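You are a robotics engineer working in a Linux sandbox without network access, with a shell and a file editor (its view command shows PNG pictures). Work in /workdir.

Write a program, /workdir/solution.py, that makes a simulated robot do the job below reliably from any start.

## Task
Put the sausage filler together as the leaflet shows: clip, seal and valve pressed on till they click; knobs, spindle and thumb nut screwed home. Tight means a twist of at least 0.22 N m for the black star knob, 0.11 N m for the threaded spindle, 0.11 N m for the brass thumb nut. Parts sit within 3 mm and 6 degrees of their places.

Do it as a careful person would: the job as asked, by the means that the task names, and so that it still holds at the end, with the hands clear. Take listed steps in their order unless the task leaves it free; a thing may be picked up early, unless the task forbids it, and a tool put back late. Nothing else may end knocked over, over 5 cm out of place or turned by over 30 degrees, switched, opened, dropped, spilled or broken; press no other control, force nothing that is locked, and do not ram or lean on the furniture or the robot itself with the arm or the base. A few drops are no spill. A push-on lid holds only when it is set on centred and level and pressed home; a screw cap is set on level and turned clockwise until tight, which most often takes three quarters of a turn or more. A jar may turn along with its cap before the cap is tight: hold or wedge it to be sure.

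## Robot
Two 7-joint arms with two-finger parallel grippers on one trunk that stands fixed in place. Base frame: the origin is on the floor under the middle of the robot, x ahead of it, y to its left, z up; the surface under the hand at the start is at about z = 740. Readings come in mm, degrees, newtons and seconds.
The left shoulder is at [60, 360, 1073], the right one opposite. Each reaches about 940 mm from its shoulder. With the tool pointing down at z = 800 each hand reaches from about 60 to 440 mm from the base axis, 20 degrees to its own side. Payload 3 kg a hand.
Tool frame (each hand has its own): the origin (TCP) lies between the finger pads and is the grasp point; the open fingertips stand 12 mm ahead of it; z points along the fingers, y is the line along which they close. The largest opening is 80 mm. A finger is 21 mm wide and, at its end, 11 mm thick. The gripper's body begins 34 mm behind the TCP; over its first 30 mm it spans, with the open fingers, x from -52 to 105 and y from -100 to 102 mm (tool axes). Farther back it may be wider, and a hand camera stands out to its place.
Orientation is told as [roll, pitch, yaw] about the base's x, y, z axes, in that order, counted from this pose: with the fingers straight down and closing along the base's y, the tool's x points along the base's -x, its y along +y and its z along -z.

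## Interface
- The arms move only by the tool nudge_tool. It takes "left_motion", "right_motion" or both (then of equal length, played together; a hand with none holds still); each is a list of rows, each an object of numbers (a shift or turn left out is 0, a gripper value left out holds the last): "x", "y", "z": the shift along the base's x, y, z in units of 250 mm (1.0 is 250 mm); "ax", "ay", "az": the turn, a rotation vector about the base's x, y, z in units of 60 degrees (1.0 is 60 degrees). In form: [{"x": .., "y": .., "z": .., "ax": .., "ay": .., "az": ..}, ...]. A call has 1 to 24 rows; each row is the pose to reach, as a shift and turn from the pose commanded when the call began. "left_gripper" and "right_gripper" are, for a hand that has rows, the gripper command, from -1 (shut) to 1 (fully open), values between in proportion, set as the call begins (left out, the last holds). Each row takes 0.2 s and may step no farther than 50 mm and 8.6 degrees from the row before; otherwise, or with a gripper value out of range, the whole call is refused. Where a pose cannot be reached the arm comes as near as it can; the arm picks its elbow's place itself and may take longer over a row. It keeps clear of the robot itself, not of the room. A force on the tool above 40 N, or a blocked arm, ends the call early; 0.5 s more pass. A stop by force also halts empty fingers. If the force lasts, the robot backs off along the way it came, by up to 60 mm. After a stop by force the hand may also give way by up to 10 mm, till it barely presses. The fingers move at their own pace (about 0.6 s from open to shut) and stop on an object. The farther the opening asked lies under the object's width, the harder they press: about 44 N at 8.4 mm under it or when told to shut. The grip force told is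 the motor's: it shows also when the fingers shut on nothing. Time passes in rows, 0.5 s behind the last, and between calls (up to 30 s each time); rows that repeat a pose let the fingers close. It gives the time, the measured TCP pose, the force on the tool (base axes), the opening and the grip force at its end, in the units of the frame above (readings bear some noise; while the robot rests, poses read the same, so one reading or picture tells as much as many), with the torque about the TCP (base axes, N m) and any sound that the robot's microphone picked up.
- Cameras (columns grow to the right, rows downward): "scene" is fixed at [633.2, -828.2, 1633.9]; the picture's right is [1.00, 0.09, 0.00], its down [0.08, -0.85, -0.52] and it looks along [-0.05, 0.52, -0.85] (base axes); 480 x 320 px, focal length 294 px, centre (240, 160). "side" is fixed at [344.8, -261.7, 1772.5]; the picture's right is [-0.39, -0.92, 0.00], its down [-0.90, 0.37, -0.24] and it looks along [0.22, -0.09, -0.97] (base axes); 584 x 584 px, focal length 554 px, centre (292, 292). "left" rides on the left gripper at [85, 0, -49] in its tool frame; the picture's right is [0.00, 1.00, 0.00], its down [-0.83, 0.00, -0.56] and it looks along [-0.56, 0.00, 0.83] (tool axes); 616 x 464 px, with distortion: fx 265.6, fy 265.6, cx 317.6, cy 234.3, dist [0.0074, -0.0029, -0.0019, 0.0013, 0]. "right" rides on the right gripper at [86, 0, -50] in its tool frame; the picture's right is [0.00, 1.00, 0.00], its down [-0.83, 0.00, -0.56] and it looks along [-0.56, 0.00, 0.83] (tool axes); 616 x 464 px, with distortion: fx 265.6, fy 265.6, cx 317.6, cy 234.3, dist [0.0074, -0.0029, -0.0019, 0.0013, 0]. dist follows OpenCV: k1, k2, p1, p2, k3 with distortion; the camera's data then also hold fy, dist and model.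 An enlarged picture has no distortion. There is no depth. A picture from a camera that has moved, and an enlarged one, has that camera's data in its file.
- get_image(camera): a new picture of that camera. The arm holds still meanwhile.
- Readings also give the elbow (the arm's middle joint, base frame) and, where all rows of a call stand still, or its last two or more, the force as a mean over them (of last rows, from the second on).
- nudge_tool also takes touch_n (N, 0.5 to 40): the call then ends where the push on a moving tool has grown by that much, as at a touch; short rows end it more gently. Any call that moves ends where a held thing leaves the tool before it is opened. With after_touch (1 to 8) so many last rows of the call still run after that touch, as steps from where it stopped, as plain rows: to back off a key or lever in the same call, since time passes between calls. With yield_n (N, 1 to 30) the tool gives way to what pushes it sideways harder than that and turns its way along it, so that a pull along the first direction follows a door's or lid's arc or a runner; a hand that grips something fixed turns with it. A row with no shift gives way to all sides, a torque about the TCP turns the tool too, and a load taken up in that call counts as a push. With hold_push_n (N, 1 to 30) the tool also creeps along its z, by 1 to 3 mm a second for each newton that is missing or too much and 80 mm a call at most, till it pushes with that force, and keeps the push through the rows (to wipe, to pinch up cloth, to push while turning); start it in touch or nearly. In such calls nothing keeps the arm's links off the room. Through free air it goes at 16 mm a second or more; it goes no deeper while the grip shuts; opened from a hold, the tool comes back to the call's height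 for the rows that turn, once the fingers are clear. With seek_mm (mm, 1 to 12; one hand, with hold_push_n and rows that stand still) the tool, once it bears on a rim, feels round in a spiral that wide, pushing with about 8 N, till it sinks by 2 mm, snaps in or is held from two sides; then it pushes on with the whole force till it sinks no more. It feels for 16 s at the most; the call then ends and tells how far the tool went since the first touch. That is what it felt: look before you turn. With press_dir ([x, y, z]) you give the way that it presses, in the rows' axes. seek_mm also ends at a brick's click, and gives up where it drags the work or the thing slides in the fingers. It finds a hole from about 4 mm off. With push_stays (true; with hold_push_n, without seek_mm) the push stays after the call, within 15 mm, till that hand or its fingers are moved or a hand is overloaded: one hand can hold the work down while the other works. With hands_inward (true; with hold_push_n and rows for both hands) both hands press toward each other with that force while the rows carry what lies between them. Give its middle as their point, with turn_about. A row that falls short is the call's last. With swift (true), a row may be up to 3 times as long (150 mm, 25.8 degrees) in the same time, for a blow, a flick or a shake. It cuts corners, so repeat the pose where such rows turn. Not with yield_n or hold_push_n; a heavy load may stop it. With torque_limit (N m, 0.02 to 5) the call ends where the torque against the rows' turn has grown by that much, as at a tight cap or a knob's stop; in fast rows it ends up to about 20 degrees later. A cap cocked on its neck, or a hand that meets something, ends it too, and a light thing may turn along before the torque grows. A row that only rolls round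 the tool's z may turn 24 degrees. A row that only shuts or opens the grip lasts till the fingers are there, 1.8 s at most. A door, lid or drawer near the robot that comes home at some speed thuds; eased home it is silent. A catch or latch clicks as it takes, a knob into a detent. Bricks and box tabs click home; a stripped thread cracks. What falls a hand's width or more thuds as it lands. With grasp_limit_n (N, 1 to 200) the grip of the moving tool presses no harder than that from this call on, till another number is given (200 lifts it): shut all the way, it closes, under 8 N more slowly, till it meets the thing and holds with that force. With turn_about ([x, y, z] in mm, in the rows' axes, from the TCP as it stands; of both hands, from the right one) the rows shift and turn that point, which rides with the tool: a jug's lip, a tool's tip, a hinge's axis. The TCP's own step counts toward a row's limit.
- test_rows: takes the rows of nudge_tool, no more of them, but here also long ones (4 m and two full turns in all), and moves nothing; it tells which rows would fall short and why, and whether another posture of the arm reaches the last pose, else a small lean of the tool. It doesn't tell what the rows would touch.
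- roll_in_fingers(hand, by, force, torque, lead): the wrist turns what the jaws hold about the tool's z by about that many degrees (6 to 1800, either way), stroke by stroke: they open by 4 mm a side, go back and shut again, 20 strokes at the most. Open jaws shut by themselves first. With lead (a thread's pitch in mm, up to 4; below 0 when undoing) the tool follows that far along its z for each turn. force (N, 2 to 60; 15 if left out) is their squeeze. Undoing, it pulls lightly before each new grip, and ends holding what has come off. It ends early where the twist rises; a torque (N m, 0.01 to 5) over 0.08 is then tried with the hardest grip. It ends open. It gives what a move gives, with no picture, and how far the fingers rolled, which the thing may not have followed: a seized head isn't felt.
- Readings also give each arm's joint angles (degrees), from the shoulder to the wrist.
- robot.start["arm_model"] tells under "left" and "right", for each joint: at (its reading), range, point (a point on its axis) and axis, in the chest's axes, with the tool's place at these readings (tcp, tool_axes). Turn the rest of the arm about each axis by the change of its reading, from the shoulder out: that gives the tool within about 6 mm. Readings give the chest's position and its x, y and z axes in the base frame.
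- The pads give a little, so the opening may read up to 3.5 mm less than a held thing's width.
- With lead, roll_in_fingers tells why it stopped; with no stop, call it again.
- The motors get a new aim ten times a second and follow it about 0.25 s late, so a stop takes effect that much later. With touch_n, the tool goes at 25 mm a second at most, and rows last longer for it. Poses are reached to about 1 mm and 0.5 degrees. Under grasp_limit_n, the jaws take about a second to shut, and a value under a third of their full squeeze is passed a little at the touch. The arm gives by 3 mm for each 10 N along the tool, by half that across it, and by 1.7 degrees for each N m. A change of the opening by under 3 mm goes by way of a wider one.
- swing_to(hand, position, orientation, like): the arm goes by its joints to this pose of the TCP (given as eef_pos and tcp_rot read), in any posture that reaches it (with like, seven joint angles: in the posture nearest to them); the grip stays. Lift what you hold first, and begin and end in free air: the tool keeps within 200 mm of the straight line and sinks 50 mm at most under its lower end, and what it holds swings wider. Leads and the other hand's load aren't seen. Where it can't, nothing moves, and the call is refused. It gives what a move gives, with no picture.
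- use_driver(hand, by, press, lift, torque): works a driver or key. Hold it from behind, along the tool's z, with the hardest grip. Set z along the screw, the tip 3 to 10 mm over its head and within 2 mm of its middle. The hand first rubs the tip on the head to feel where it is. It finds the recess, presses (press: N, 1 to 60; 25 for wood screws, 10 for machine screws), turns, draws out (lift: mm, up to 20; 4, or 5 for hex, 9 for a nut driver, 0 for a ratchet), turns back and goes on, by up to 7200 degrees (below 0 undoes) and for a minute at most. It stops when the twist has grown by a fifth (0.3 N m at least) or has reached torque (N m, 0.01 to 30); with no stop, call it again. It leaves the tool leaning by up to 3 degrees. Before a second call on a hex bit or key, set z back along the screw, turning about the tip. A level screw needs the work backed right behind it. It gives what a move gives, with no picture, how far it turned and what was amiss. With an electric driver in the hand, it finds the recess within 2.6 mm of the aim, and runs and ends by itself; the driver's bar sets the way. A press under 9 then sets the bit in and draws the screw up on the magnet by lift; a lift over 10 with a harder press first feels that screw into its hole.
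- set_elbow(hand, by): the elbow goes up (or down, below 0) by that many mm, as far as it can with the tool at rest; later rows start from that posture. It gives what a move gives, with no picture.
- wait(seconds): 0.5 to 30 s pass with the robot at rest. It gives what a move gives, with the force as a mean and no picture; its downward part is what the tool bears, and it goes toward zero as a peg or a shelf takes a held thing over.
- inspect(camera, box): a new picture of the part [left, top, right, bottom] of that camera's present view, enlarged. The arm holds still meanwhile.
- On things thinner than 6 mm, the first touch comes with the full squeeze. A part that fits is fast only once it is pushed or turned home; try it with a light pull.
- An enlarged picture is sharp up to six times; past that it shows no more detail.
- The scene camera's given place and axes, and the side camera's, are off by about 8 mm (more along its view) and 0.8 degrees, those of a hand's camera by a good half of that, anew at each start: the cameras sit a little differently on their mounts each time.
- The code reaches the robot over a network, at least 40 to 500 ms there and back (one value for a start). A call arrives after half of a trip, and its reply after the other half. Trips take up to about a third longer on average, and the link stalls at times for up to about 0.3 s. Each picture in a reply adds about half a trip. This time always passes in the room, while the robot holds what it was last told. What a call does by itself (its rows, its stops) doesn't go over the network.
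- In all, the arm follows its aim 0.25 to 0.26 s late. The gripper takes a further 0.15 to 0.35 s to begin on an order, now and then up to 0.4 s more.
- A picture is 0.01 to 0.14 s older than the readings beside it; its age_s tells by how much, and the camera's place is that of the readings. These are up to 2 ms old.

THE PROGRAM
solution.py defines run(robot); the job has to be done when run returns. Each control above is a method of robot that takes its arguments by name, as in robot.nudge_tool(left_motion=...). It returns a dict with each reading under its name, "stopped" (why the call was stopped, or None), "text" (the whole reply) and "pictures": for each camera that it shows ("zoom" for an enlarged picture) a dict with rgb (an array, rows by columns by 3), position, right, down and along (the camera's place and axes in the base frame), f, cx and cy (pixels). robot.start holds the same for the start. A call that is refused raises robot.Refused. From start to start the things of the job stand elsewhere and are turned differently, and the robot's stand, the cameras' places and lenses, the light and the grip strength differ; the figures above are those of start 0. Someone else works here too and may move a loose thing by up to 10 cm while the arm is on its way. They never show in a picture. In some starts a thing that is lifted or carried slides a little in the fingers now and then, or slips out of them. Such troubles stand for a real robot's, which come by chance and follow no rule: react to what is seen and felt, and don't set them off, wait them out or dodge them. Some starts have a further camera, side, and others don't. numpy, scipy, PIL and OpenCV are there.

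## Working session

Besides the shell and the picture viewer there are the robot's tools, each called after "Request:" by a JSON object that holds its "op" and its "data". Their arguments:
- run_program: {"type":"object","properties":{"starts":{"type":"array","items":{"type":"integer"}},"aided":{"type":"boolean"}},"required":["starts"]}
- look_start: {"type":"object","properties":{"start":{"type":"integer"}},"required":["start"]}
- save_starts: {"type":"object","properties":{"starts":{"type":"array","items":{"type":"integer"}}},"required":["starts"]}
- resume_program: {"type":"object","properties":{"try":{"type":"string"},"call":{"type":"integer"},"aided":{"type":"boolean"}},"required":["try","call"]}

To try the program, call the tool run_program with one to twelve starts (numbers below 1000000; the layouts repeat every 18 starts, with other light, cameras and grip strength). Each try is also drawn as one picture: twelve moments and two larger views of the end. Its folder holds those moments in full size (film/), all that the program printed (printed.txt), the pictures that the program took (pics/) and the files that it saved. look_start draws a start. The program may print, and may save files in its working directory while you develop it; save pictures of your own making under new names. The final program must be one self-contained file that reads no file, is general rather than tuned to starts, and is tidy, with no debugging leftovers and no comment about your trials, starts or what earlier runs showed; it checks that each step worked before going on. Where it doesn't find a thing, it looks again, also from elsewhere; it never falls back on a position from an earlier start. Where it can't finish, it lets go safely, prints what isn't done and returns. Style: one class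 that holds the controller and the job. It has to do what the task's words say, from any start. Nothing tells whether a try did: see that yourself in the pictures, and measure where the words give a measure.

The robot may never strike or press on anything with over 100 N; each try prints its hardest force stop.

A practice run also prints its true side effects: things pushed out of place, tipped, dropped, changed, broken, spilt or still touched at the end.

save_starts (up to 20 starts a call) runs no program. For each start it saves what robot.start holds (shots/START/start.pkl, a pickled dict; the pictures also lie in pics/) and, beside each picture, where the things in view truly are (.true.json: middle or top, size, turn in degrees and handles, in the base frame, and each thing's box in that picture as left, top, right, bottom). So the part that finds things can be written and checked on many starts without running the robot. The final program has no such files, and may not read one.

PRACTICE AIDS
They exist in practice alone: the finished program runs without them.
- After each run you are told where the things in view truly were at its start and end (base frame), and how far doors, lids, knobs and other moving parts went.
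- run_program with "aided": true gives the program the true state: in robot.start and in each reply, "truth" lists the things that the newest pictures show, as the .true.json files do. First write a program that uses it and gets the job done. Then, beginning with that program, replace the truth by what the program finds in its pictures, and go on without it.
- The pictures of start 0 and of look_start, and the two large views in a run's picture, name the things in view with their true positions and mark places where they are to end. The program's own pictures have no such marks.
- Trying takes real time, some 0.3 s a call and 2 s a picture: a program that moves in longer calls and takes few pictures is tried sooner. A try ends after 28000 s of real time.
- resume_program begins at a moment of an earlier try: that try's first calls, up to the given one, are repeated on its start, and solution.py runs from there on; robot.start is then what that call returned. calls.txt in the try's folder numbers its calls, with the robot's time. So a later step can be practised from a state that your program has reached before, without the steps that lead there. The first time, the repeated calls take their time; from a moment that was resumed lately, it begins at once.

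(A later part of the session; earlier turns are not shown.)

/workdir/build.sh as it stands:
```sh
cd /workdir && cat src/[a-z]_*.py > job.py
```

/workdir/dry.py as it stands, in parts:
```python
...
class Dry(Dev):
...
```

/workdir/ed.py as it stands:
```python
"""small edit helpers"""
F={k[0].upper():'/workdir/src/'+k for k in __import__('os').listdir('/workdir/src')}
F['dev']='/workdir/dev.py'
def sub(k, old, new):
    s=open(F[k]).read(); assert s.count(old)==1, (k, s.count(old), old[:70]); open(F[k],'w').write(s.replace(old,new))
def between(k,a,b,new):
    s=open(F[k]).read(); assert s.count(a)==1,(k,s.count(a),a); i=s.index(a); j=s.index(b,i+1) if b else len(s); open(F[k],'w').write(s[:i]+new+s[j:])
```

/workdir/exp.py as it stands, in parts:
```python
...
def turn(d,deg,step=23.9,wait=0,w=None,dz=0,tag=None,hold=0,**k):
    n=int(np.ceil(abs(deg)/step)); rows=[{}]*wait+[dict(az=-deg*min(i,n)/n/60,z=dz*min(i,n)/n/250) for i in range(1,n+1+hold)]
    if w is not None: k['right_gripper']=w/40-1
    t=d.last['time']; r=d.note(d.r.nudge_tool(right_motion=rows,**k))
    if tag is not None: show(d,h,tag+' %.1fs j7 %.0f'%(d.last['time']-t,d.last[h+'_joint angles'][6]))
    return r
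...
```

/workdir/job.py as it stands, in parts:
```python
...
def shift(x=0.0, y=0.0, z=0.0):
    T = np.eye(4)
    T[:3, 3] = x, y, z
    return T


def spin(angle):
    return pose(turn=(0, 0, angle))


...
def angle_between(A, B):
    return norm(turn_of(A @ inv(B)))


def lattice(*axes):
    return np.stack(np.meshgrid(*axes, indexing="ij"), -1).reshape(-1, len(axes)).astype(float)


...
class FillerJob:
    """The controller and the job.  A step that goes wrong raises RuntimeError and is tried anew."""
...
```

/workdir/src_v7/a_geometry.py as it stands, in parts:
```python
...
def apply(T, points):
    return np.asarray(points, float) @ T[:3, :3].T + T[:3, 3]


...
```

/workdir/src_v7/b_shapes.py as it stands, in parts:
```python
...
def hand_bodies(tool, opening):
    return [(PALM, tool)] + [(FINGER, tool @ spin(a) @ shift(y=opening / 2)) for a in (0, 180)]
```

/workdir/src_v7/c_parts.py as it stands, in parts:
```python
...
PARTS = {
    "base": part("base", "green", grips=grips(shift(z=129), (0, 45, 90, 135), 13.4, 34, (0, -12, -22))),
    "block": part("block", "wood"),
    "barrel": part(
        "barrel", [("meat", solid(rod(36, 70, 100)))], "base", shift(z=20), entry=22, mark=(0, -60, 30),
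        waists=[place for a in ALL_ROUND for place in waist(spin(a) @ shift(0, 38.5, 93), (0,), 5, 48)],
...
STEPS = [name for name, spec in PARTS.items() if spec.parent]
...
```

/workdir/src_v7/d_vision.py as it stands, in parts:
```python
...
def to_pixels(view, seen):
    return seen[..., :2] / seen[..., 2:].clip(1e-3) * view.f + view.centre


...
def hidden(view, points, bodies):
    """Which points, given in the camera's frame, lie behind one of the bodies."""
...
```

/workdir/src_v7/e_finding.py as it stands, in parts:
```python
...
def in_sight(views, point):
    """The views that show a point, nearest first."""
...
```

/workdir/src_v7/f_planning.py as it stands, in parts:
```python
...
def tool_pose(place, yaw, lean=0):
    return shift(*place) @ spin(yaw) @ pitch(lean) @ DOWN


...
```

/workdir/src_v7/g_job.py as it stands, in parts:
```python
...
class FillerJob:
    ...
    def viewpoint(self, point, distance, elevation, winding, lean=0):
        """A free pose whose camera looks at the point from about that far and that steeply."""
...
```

```bash
cd /workdir && cat > t30.py <<'E'
import sys
from dry import *
class V(Dry):
    def study(s,name):
        cloud, mark = s.cloud(name), apply(s.at[name], PARTS[name].mark); arm=s.arm
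        W=list(range(-130,131,26))
        tools=[s.viewpoint((cloud.mean(0)+mark)/2,200,62,w) for w in W]
        def cut(T): return (abs(to_pixels(arm,apply(inv(T@arm.mount),cloud))-arm.size/2)>arm.size/2).any(1).mean()
        def old(T): return norm(((T@arm.mount)[:3,3]-mark)*(1,1,.5))
        def vis(T):
            v=Record(f=arm.f,centre=arm.centre,size=arm.size,pose=T@arm.mount,gripper=hand_bodies(T,80))
            P=apply(inv(v.pose),cloud); return hidden(v,P,v.gripper).mean(), bool(in_sight([v],cloud.mean(0)))
        a=int(np.argmin([old(T) for T in tools])); o=np.argsort([old(T)+400*cut(T) for T in tools])
        d=lambda k:f'{W[k]:4d} cut{cut(tools[k]):.2f} d{old(tools[k]):.0f} fing{vis(tools[k])[0]:.2f} {"" if vis(tools[k])[1] else "BLIND"}'
        print('   ',name.ljust(8),'seated' if name in s.holder else 'loose ',s.at[name][:2,3].round(),'old',d(a),'| new',d(o[0]),'|',d(o[1]),'|',d(o[2]), '<<<<' if a!=o[0] else '')
    def mount(s,n):
        Dry.mount(s,n)
        if PARTS[n].mark is not None: s.study(n)
for k in sys.argv[1:]:
    j=V(None,f'lay{k}.pkl'); j.log=[]; print('layout',k)
    try:
        for n in STEPS[:STEPS.index('spindle')+1]: j.mount(n)
    except RuntimeError as e: print('FAILED',e)
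E
nproc; for k in $(seq 0 17); do echo $k; done | xargs -P 6 -I{} sh -c 'OMP_NUM_THREADS=1 python t30.py {} > /tmp/t30_{}.txt 2>&1'; for k in $(seq 0 17); do cat /tmp/t30_$k.txt; done
```

```text
2
layout 0
    barrel   loose  [665.   7.] old   78 cut0.00 d114 fing0.00  | new   78 cut0.00 d114 fing0.00  |   52 cut0.00 d116 fing0.00  |  104 cut0.00 d117 fing0.00  
Traceback (most recent call last):
  File "/workdir/t30.py", line 22, in <module>
    for n in STEPS[:STEPS.index('spindle')+1]: j.mount(n)
                                               ~~~~~~~^^^
  File "/workdir/t30.py", line 17, in mount
    Dry.mount(s,n)
    ~~~~~~~~~^^^^^
  File "/workdir/dry.py", line 18, in mount
    s.fetch(n); turn,c=s.best_turn(n,s.held.grip,s.held.release-5,s.points(),{})
                       ~~~~~~~~~~~^^^^^^^^^^^^^^^^^^^^^^^^^^^^^^^^^^^^^^^^^^^^^^
  File "/workdir/job.py", line 1603, in best_turn
    costs[turn] = known[key] + (angle_between(tools[0], self.tool) / 200 if self.held else 0)
                                                        ^^^^^^^^^
  File "/workdir/job.py", line 1016, in tool
    return self.arm.tool
           ^^^^^^^^^^^^^
AttributeError: 'types.SimpleNamespace' object has no attribute 'tool'
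layout 1
Traceback (most recent call last):
  File "/workdir/t30.py", line 22, in <module>
    for n in STEPS[:STEPS.index('spindle')+1]: j.mount(n)
                                               ~~~~~~~^^^
  File "/workdir/t30.py", line 17, in mount
    Dry.mount(s,n)
    ~~~~~~~~~^^^^^
  File "/workdir/dry.py", line 17, in mount
    if n in('barrel','nozzle','clip'): s.make_room()
                                       ~~~~~~~~~~~^^
  File "/workdir/job.py", line 1989, in make_room
    name = min(blockers, key=lambda n: (not self.picks(n, self.points([n])), gap(self.at[n], self.tool)))
  File "/workdir/job.py", line 1989, in <lambda>
    name = min(blockers, key=lambda n: (not self.picks(n, self.points([n])), gap(self.at[n], self.tool)))
                                                                                             ^^^^^^^^^
  File "/workdir/job.py", line 1016, in tool
    return self.arm.tool
           ^^^^^^^^^^^^^
AttributeError: 'types.SimpleNamespace' object has no attribute 'tool'
layout 2
    barrel   loose  [536. 127.] old  130 cut0.00 d114 fing0.00  | new  130 cut0.00 d114 fing0.00  |  104 cut0.00 d115 fing0.00  |   78 cut0.00 d121 fing0.00  
Traceback (most recent call last):
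  File "/workdir/t30.py", line 22, in <module>
    for n in STEPS[:STEPS.index('spindle')+1]: j.mount(n)
                                               ~~~~~~~^^^
  File "/workdir/t30.py", line 17, in mount
    Dry.mount(s,n)
    ~~~~~~~~~^^^^^
  File "/workdir/dry.py", line 18, in mount
    s.fetch(n); turn,c=s.best_turn(n,s.held.grip,s.held.release-5,s.points(),{})
                       ~~~~~~~~~~~^^^^^^^^^^^^^^^^^^^^^^^^^^^^^^^^^^^^^^^^^^^^^^
  File "/workdir/job.py", line 1603, in best_turn
    costs[turn] = known[key] + (angle_between(tools[0], self.tool) / 200 if self.held else 0)
                                                        ^^^^^^^^^
  File "/workdir/job.py", line 1016, in tool
    return self.arm.tool
           ^^^^^^^^^^^^^
AttributeError: 'types.SimpleNamespace' object has no attribute 'tool'
layout 3
    barrel   loose  [ 508. -250.] old    0 cut0.00 d114 fing0.00  | new    0 cut0.00 d114 fing0.00  |  -26 cut0.00 d116 fing0.00  |   26 cut0.00 d117 fing0.00  
Traceback (most recent call last):
  File "/workdir/t30.py", line 22, in <module>
    for n in STEPS[:STEPS.index('spindle')+1]: j.mount(n)
                                               ~~~~~~~^^^
  File "/workdir/t30.py", line 17, in mount
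    Dry.mount(s,n)
    ~~~~~~~~~^^^^^
  File "/workdir/dry.py", line 18, in mount
    s.fetch(n); turn,c=s.best_turn(n,s.held.grip,s.held.release-5,s.points(),{})
                       ~~~~~~~~~~~^^^^^^^^^^^^^^^^^^^^^^^^^^^^^^^^^^^^^^^^^^^^^^
  File "/workdir/job.py", line 1603, in best_turn
    costs[turn] = known[key] + (angle_between(tools[0], self.tool) / 200 if self.held else 0)
                                                        ^^^^^^^^^
  File "/workdir/job.py", line 1016, in tool
    return self.arm.tool
           ^^^^^^^^^^^^^
AttributeError: 'types.SimpleNamespace' object has no attribute 'tool'
layout 4
    barrel   loose  [631.  75.] old -130 cut0.00 d117 fing0.00  | new -130 cut0.00 d117 fing0.00  | -104 cut0.00 d123 fing0.00  |  130 cut0.00 d129 fing0.00  
Traceback (most recent call last):
  File "/workdir/t30.py", line 22, in <module>
    for n in STEPS[:STEPS.index('spindle')+1]: j.mount(n)
                                               ~~~~~~~^^^
  File "/workdir/t30.py", line 17, in mount
    Dry.mount(s,n)
    ~~~~~~~~~^^^^^
  File "/workdir/dry.py", line 18, in mount
    s.fetch(n); turn,c=s.best_turn(n,s.held.grip,s.held.release-5,s.points(),{})
                       ~~~~~~~~~~~^^^^^^^^^^^^^^^^^^^^^^^^^^^^^^^^^^^^^^^^^^^^^^
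  File "/workdir/job.py", line 1603, in best_turn
    costs[turn] = known[key] + (angle_between(tools[0], self.tool) / 200 if self.held else 0)
                                                        ^^^^^^^^^
  File "/workdir/job.py", line 1016, in tool
    return self.arm.tool
           ^^^^^^^^^^^^^
AttributeError: 'types.SimpleNamespace' object has no attribute 'tool'
layout 5
    barrel   loose  [754. 104.] old  130 cut0.00 d93 fing0.00  | new  130 cut0.00 d93 fing0.00  |  104 cut0.00 d100 fing0.00  |   78 cut0.00 d120 fing0.00  
Traceback (most recent call last):
  File "/workdir/t30.py", line 22, in <module>
    for n in STEPS[:STEPS.index('spindle')+1]: j.mount(n)
                                               ~~~~~~~^^^
  File "/workdir/t30.py", line 17, in mount
    Dry.mount(s,n)
    ~~~~~~~~~^^^^^
  File "/workdir/dry.py", line 18, in mount
    s.fetch(n); turn,c=s.best_turn(n,s.held.grip,s.held.release-5,s.points(),{})
                       ~~~~~~~~~~~^^^^^^^^^^^^^^^^^^^^^^^^^^^^^^^^^^^^^^^^^^^^^^
  File "/workdir/job.py", line 1603, in best_turn
    costs[turn] = known[key] + (angle_between(tools[0], self.tool) / 200 if self.held else 0)
                                                        ^^^^^^^^^
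  File "/workdir/job.py", line 1016, in tool
    return self.arm.tool
           ^^^^^^^^^^^^^
AttributeError: 'types.SimpleNamespace' object has no attribute 'tool'
layout 6
    barrel   loose  [612. -56.] old  130 cut0.00 d120 fing0.00  | new  130 cut0.00 d120 fing0.00  | -130 cut0.00 d124 fing0.00  |  104 cut0.00 d128 fing0.00  
Traceback (most recent call last):
  File "/workdir/t30.py", line 22, in <module>
    for n in STEPS[:STEPS.index('spindle')+1]: j.mount(n)
                                               ~~~~~~~^^^
  File "/workdir/t30.py", line 17, in mount
    Dry.mount(s,n)
    ~~~~~~~~~^^^^^
  File "/workdir/dry.py", line 18, in mount
    s.fetch(n); turn,c=s.best_turn(n,s.held.grip,s.held.release-5,s.points(),{})
                       ~~~~~~~~~~~^^^^^^^^^^^^^^^^^^^^^^^^^^^^^^^^^^^^^^^^^^^^^^
  File "/workdir/job.py", line 1603, in best_turn
    costs[turn] = known[key] + (angle_between(tools[0], self.tool) / 200 if self.held else 0)
                                                        ^^^^^^^^^
  File "/workdir/job.py", line 1016, in tool
    return self.arm.tool
           ^^^^^^^^^^^^^
AttributeError: 'types.SimpleNamespace' object has no attribute 'tool'
layout 7
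Traceback (most recent call last):
  File "/workdir/t30.py", line 22, in <module>
    for n in STEPS[:STEPS.index('spindle')+1]: j.mount(n)
                                               ~~~~~~~^^^
  File "/workdir/t30.py", line 17, in mount
    Dry.mount(s,n)
    ~~~~~~~~~^^^^^
  File "/workdir/dry.py", line 17, in mount
    if n in('barrel','nozzle','clip'): s.make_room()
                                       ~~~~~~~~~~~^^
  File "/workdir/job.py", line 1989, in make_room
    name = min(blockers, key=lambda n: (not self.picks(n, self.points([n])), gap(self.at[n], self.tool)))
  File "/workdir/job.py", line 1989, in <lambda>
    name = min(blockers, key=lambda n: (not self.picks(n, self.points([n])), gap(self.at[n], self.tool)))
                                                                                             ^^^^^^^^^
  File "/workdir/job.py", line 1016, in tool
    return self.arm.tool
           ^^^^^^^^^^^^^
AttributeError: 'types.SimpleNamespace' object has no attribute 'tool'
layout 8
Traceback (most recent call last):
  File "/workdir/t30.py", line 22, in <module>
    for n in STEPS[:STEPS.index('spindle')+1]: j.mount(n)
                                               ~~~~~~~^^^
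  File "/workdir/t30.py", line 17, in mount
    Dry.mount(s,n)
    ~~~~~~~~~^^^^^
  File "/workdir/dry.py", line 17, in mount
    if n in('barrel','nozzle','clip'): s.make_room()
                                       ~~~~~~~~~~~^^
  File "/workdir/job.py", line 1989, in make_room
    name = min(blockers, key=lambda n: (not self.picks(n, self.points([n])), gap(self.at[n], self.tool)))
  File "/workdir/job.py", line 1989, in <lambda>
    name = min(blockers, key=lambda n: (not self.picks(n, self.points([n])), gap(self.at[n], self.tool)))
                                                                                             ^^^^^^^^^
  File "/workdir/job.py", line 1016, in tool
    return self.arm.tool
           ^^^^^^^^^^^^^
AttributeError: 'types.SimpleNamespace' object has no attribute 'tool'
layout 9
    barrel   loose  [827. 109.] old  130 cut0.41 d95 fing0.00  | new   78 cut0.00 d115 fing0.00  |   52 cut0.00 d139 fing0.01  |  104 cut0.13 d97 fing0.00  <<<<
    barrel   loose  [575.  14.] old   26 cut0.00 d114 fing0.00  | new   26 cut0.00 d114 fing0.00  |   52 cut0.00 d116 fing0.00  |    0 cut0.00 d117 fing0.00  
Traceback (most recent call last):
  File "/workdir/t30.py", line 22, in <module>
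    for n in STEPS[:STEPS.index('spindle')+1]: j.mount(n)
                                               ~~~~~~~^^^
  File "/workdir/t30.py", line 17, in mount
    Dry.mount(s,n)
    ~~~~~~~~~^^^^^
  File "/workdir/dry.py", line 18, in mount
    s.fetch(n); turn,c=s.best_turn(n,s.held.grip,s.held.release-5,s.points(),{})
                       ~~~~~~~~~~~^^^^^^^^^^^^^^^^^^^^^^^^^^^^^^^^^^^^^^^^^^^^^^
  File "/workdir/job.py", line 1603, in best_turn
    costs[turn] = known[key] + (angle_between(tools[0], self.tool) / 200 if self.held else 0)
                                                        ^^^^^^^^^
  File "/workdir/job.py", line 1016, in tool
    return self.arm.tool
           ^^^^^^^^^^^^^
AttributeError: 'types.SimpleNamespace' object has no attribute 'tool'
layout 10
Traceback (most recent call last):
  File "/workdir/t30.py", line 22, in <module>
    for n in STEPS[:STEPS.index('spindle')+1]: j.mount(n)
                                               ~~~~~~~^^^
  File "/workdir/t30.py", line 17, in mount
    Dry.mount(s,n)
    ~~~~~~~~~^^^^^
  File "/workdir/dry.py", line 17, in mount
    if n in('barrel','nozzle','clip'): s.make_room()
                                       ~~~~~~~~~~~^^
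  File "/workdir/job.py", line 1989, in make_room
    name = min(blockers, key=lambda n: (not self.picks(n, self.points([n])), gap(self.at[n], self.tool)))
  File "/workdir/job.py", line 1989, in <lambda>
    name = min(blockers, key=lambda n: (not self.picks(n, self.points([n])), gap(self.at[n], self.tool)))
                                                                                             ^^^^^^^^^
  File "/workdir/job.py", line 1016, in tool
    return self.arm.tool
           ^^^^^^^^^^^^^
AttributeError: 'types.SimpleNamespace' object has no attribute 'tool'
layout 11
Traceback (most recent call last):
  File "/workdir/t30.py", line 22, in <module>
    for n in STEPS[:STEPS.index('spindle')+1]: j.mount(n)
                                               ~~~~~~~^^^
  File "/workdir/t30.py", line 17, in mount
    Dry.mount(s,n)
    ~~~~~~~~~^^^^^
  File "/workdir/dry.py", line 17, in mount
    if n in('barrel','nozzle','clip'): s.make_room()
                                       ~~~~~~~~~~~^^
  File "/workdir/job.py", line 1989, in make_room
    name = min(blockers, key=lambda n: (not self.picks(n, self.points([n])), gap(self.at[n], self.tool)))
  File "/workdir/job.py", line 1989, in <lambda>
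    name = min(blockers, key=lambda n: (not self.picks(n, self.points([n])), gap(self.at[n], self.tool)))
                                                                                             ^^^^^^^^^
  File "/workdir/job.py", line 1016, in tool
    return self.arm.tool
           ^^^^^^^^^^^^^
AttributeError: 'types.SimpleNamespace' object has no attribute 'tool'
layout 12
    barrel   loose  [496. 110.] old  -26 cut0.00 d114 fing0.00  | new  -26 cut0.00 d114 fing0.00  |  -52 cut0.00 d116 fing0.00  |    0 cut0.00 d118 fing0.00  
Traceback (most recent call last):
  File "/workdir/t30.py", line 22, in <module>
    for n in STEPS[:STEPS.index('spindle')+1]: j.mount(n)
                                               ~~~~~~~^^^
  File "/workdir/t30.py", line 17, in mount
    Dry.mount(s,n)
    ~~~~~~~~~^^^^^
  File "/workdir/dry.py", line 18, in mount
    s.fetch(n); turn,c=s.best_turn(n,s.held.grip,s.held.release-5,s.points(),{})
                       ~~~~~~~~~~~^^^^^^^^^^^^^^^^^^^^^^^^^^^^^^^^^^^^^^^^^^^^^^
  File "/workdir/job.py", line 1603, in best_turn
    costs[turn] = known[key] + (angle_between(tools[0], self.tool) / 200 if self.held else 0)
                                                        ^^^^^^^^^
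  File "/workdir/job.py", line 1016, in tool
    return self.arm.tool
           ^^^^^^^^^^^^^
AttributeError: 'types.SimpleNamespace' object has no attribute 'tool'
layout 13
    barrel   loose  [719.  54.] old  -78 cut0.00 d114 fing0.00  | new  -78 cut0.00 d114 fing0.00  |  -52 cut0.00 d116 fing0.00  | -104 cut0.00 d117 fing0.00  
Traceback (most recent call last):
  File "/workdir/t30.py", line 22, in <module>
    for n in STEPS[:STEPS.index('spindle')+1]: j.mount(n)
                                               ~~~~~~~^^^
  File "/workdir/t30.py", line 17, in mount
    Dry.mount(s,n)
    ~~~~~~~~~^^^^^
  File "/workdir/dry.py", line 18, in mount
    s.fetch(n); turn,c=s.best_turn(n,s.held.grip,s.held.release-5,s.points(),{})
                       ~~~~~~~~~~~^^^^^^^^^^^^^^^^^^^^^^^^^^^^^^^^^^^^^^^^^^^^^^
  File "/workdir/job.py", line 1603, in best_turn
    costs[turn] = known[key] + (angle_between(tools[0], self.tool) / 200 if self.held else 0)
                                                        ^^^^^^^^^
  File "/workdir/job.py", line 1016, in tool
    return self.arm.tool
           ^^^^^^^^^^^^^
AttributeError: 'types.SimpleNamespace' object has no attribute 'tool'
layout 14
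Traceback (most recent call last):
  File "/workdir/t30.py", line 22, in <module>
    for n in STEPS[:STEPS.index('spindle')+1]: j.mount(n)
                                               ~~~~~~~^^^
  File "/workdir/t30.py", line 17, in mount
    Dry.mount(s,n)
    ~~~~~~~~~^^^^^
  File "/workdir/dry.py", line 17, in mount
    if n in('barrel','nozzle','clip'): s.make_room()
                                       ~~~~~~~~~~~^^
  File "/workdir/job.py", line 1989, in make_room
    name = min(blockers, key=lambda n: (not self.picks(n, self.points([n])), gap(self.at[n], self.tool)))
  File "/workdir/job.py", line 1989, in <lambda>
    name = min(blockers, key=lambda n: (not self.picks(n, self.points([n])), gap(self.at[n], self.tool)))
                                                                                             ^^^^^^^^^
  File "/workdir/job.py", line 1016, in tool
    return self.arm.tool
           ^^^^^^^^^^^^^
AttributeError: 'types.SimpleNamespace' object has no attribute 'tool'
layout 15
    barrel   loose  [739.  48.] old -130 cut0.00 d114 fing0.00  | new -130 cut0.00 d114 fing0.00  | -104 cut0.00 d117 fing0.00  |  -78 cut0.00 d124 fing0.00  
Traceback (most recent call last):
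  File "/workdir/t30.py", line 22, in <module>
    for n in STEPS[:STEPS.index('spindle')+1]: j.mount(n)
                                               ~~~~~~~^^^
  File "/workdir/t30.py", line 17, in mount
    Dry.mount(s,n)
    ~~~~~~~~~^^^^^
  File "/workdir/dry.py", line 18, in mount
    s.fetch(n); turn,c=s.best_turn(n,s.held.grip,s.held.release-5,s.points(),{})
                       ~~~~~~~~~~~^^^^^^^^^^^^^^^^^^^^^^^^^^^^^^^^^^^^^^^^^^^^^^
  File "/workdir/job.py", line 1603, in best_turn
    costs[turn] = known[key] + (angle_between(tools[0], self.tool) / 200 if self.held else 0)
                                                        ^^^^^^^^^
  File "/workdir/job.py", line 1016, in tool
    return self.arm.tool
           ^^^^^^^^^^^^^
AttributeError: 'types.SimpleNamespace' object has no attribute 'tool'
layout 16
Traceback (most recent call last):
  File "/workdir/t30.py", line 22, in <module>
    for n in STEPS[:STEPS.index('spindle')+1]: j.mount(n)
                                               ~~~~~~~^^^
  File "/workdir/t30.py", line 17, in mount
    Dry.mount(s,n)
    ~~~~~~~~~^^^^^
  File "/workdir/dry.py", line 17, in mount
    if n in('barrel','nozzle','clip'): s.make_room()
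                                       ~~~~~~~~~~~^^
  File "/workdir/job.py", line 1989, in make_room
    name = min(blockers, key=lambda n: (not self.picks(n, self.points([n])), gap(self.at[n], self.tool)))
  File "/workdir/job.py", line 1989, in <lambda>
    name = min(blockers, key=lambda n: (not self.picks(n, self.points([n])), gap(self.at[n], self.tool)))
                                                                                             ^^^^^^^^^
  File "/workdir/job.py", line 1016, in tool
    return self.arm.tool
           ^^^^^^^^^^^^^
AttributeError: 'types.SimpleNamespace' object has no attribute 'tool'
layout 17
Traceback (most recent call last):
  File "/workdir/t30.py", line 22, in <module>
    for n in STEPS[:STEPS.index('spindle')+1]: j.mount(n)
                                               ~~~~~~~^^^
  File "/workdir/t30.py", line 17, in mount
    Dry.mount(s,n)
    ~~~~~~~~~^^^^^
  File "/workdir/dry.py", line 17, in mount
    if n in('barrel','nozzle','clip'): s.make_room()
                                       ~~~~~~~~~~~^^
  File "/workdir/job.py", line 1989, in make_room
    name = min(blockers, key=lambda n: (not self.picks(n, self.points([n])), gap(self.at[n], self.tool)))
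  File "/workdir/job.py", line 1989, in <lambda>
    name = min(blockers, key=lambda n: (not self.picks(n, self.points([n])), gap(self.at[n], self.tool)))
                                                                                             ^^^^^^^^^
  File "/workdir/job.py", line 1016, in tool
    return self.arm.tool
           ^^^^^^^^^^^^^
AttributeError: 'types.SimpleNamespace' object has no attribute 'tool'
```

```bash
cd /workdir && python - <<'E'
s=open('t30.py').read()
s=s.replace("j.log=[]; print('layout',k)","j.log=[]; print('layout',k)\n    for a in j.arms.values(): a.tool=tool_pose(a.shoulder+(400,0,0),0); a.calibrated=True")
s=s.replace("'| new',d(o[0]),'|',d(o[1]),'|',d(o[2]),","'| new',d(o[0]),'| 2nd/3rd',W[o[1]],round(cut(tools[o[1]]),2),W[o[2]],round(cut(tools[o[2]]),2),")
open('t30.py','w').write(s)
E
for k in $(seq 0 17); do echo $k; done | xargs -P 2 -I{} sh -c 'OMP_NUM_THREADS=1 timeout 200 python t30.py {} > /tmp/t30_{}.txt 2>&1'; for k in $(seq 0 17); do grep -v "cut0.00 d1[0-9][0-9] fing0.00  | new.*0.0 $" /tmp/t30_$k.txt | tail -8 | cut -c1-170; done; cat /tmp/t30_*.txt | grep -c old
```

```text
layout 0
layout 1
layout 2
layout 3
layout 4
layout 5
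    barrel   loose  [754. 104.] old  130 cut0.00 d93 fing0.00  | new  130 cut0.00 d93 fing0.00  | 2nd/3rd 104 0.0 78 0.0 
layout 6
layout 7
layout 8
layout 9
    barrel   loose  [827. 109.] old  130 cut0.41 d95 fing0.00  | new   78 cut0.00 d115 fing0.00  | 2nd/3rd 52 0.0 104 0.13 <<<<
layout 10
layout 11
layout 12
layout 13
layout 14
layout 15
layout 16
    barrel   loose  [825. -64.] old  130 cut0.00 d93 fing0.00  | new  130 cut0.00 d93 fing0.00  | 2nd/3rd 104 0.0 78 0.0 
layout 17
91
```

```bash
cd /workdir && cmp solution.py final_v7.py && diff -rq src src_v7; grep -n "def study" -A9 src/*.py; grep -n "def to_pixels" -A4 src/*.py
```

```text
src/g_job.py:470:    def study(self, name):
src/g_job.py-471-        """Measures a part from the side on which the mark that tells its turn is best seen."""
src/g_job.py-472-        middle, mark = self.cloud(name).mean(0), apply(self.at[name], PARTS[name].mark)
src/g_job.py-473-        views = [self.viewpoint((middle + mark) / 2, 200, 62, winding) for winding in range(-130, 131, 26)]
src/g_job.py-474-        self.approach(min(views, key=lambda T: norm(((T @ self.arm.mount)[:3, 3] - mark) * (1, 1, 0.5))
src/g_job.py-475-                          + angle_between(T, self.tool) / 30), 80)
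src/g_job.py-476-        self.measure(name, closely=True)
src/g_job.py-477-
src/g_job.py-478-    # ---------------------------------------------------------------------------- measuring for a fit
src/g_job.py-479-
src/d_vision.py:23:def to_pixels(view, seen):
src/d_vision.py-24-    return seen[..., :2] / seen[..., 2:].clip(1e-3) * view.f + view.centre
src/d_vision.py-25-
src/d_vision.py-26-
src/d_vision.py-27-def project(view, points):
```

```bash
cd /workdir && python - <<'E'
from ed import *
between('G','    def study(self, name):','    # ---------------------------------------------------------------------------- measuring for a fit','''    def study(self, name):
        """Measures a part from where it is seen whole, near the mark that tells its turn.  Late tries change sides."""
        arm, cloud, mark = self.arm, self.cloud(name), apply(self.at[name], PARTS[name].mark)

        def cost(tool):
            camera = tool @ arm.mount
            cut_off = (abs(to_pixels(arm, apply(inv(camera), cloud)) - arm.size / 2) > arm.size / 2).any(1).mean()
            return norm((camera[:3, 3] - mark) * (1, 1, 0.5)) + angle_between(tool, self.tool) / 30 + 400 * cut_off

        tools = [self.viewpoint((cloud.mean(0) + mark) / 2, 200, 62, winding) for winding in range(-130, 131, 26)]
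        self.approach(sorted(tools, key=cost)[(self.tries - 1) // 2 % 3], 80)
        self.measure(name, closely=True)

''')
E
sh build.sh && diff job.py final_v7.py; awk 'length>120' job.py | wc -l
cat > t31.py <<'E'
import sys
from dry import *
class V(Dry):
    study=FillerJob.study
    def approach(s,T,o=None,glance=False): s.went=T; return True
    def measure(s,name,**k):
        arm=s.arm; v=Record(f=arm.f,centre=arm.centre,size=arm.size,pose=s.went@arm.mount,gripper=hand_bodies(s.went,80))
        s.ok.append(bool(in_sight([v],s.cloud(name).mean(0))) and bool(in_sight([v],apply(s.at[name],PARTS[name].mark))))
j=V(None,'lay9.pkl'); j.log=[]
for a in j.arms.values(): a.tool=tool_pose(a.shoulder+(400,0,0),0); a.calibrated=True
z=j.at['barrel'][2,3]
for name in ('barrel','piston'):
    j.at={name:np.eye(4)}; j.holder={}
    for tries in (1,3,5):
        j.tries=tries; bad=[]; j.ok=[]
        for x,y,a in lattice((330,500,700,800,880),(-700,-400,-100,100,200),range(0,360,60)):
            j.at[name]=shift(x,y,z)@spin(a); j.study(name)
            if not j.ok[-1]: bad.append((int(x),int(y),int(a)))
        print(name,'try',tries,'in sight',sum(j.ok),'of',len(j.ok),bad[:8])
E
OMP_NUM_THREADS=1 timeout 500 python t31.py
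```

```text
1439,1448c1439,1443
<         """Measures a part from where it is seen whole, near the mark that tells its turn.  Late tries change sides."""
<         arm, cloud, mark = self.arm, self.cloud(name), apply(self.at[name], PARTS[name].mark)
< 
<         def cost(tool):
<             camera = tool @ arm.mount
<             cut_off = (abs(to_pixels(arm, apply(inv(camera), cloud)) - arm.size / 2) > arm.size / 2).any(1).mean()
<             return norm((camera[:3, 3] - mark) * (1, 1, 0.5)) + angle_between(tool, self.tool) / 30 + 400 * cut_off
< 
<         tools = [self.viewpoint((cloud.mean(0) + mark) / 2, 200, 62, winding) for winding in range(-130, 131, 26)]
<         self.approach(sorted(tools, key=cost)[(self.tries - 1) // 2 % 3], 80)
---
>         """Measures a part from the side on which the mark that tells its turn is best seen."""
>         middle, mark = self.cloud(name).mean(0), apply(self.at[name], PARTS[name].mark)
>         views = [self.viewpoint((middle + mark) / 2, 200, 62, winding) for winding in range(-130, 131, 26)]
>         self.approach(min(views, key=lambda T: norm(((T @ self.arm.mount)[:3, 3] - mark) * (1, 1, 0.5))
>                           + angle_between(T, self.tool) / 30), 80)
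0
barrel try 1 in sight 147 of 150 [(880, -700, 0), (880, 200, 180), (880, 200, 240)]
barrel try 3 in sight 144 of 150 [(700, 200, 120), (800, 100, 120), (880, -100, 60), (880, 200, 0), (880, 200, 60), (880, 200, 180)]
barrel try 5 in sight 145 of 150 [(880, -100, 120), (880, 200, 120), (880, 200, 180), (880, 200, 240), (880, 200, 300)]
piston try 1 in sight 150 of 150 []
piston try 3 in sight 150 of 150 []
piston try 5 in sight 150 of 150 []
```

```bash
cd /workdir && cp job.py solution.py && cp job.py final_v8.py && cp -r src src_v8 && python -c "import solution; print(solution.run)"
```

```text
<function run at 0x7fdaa128e520>
```

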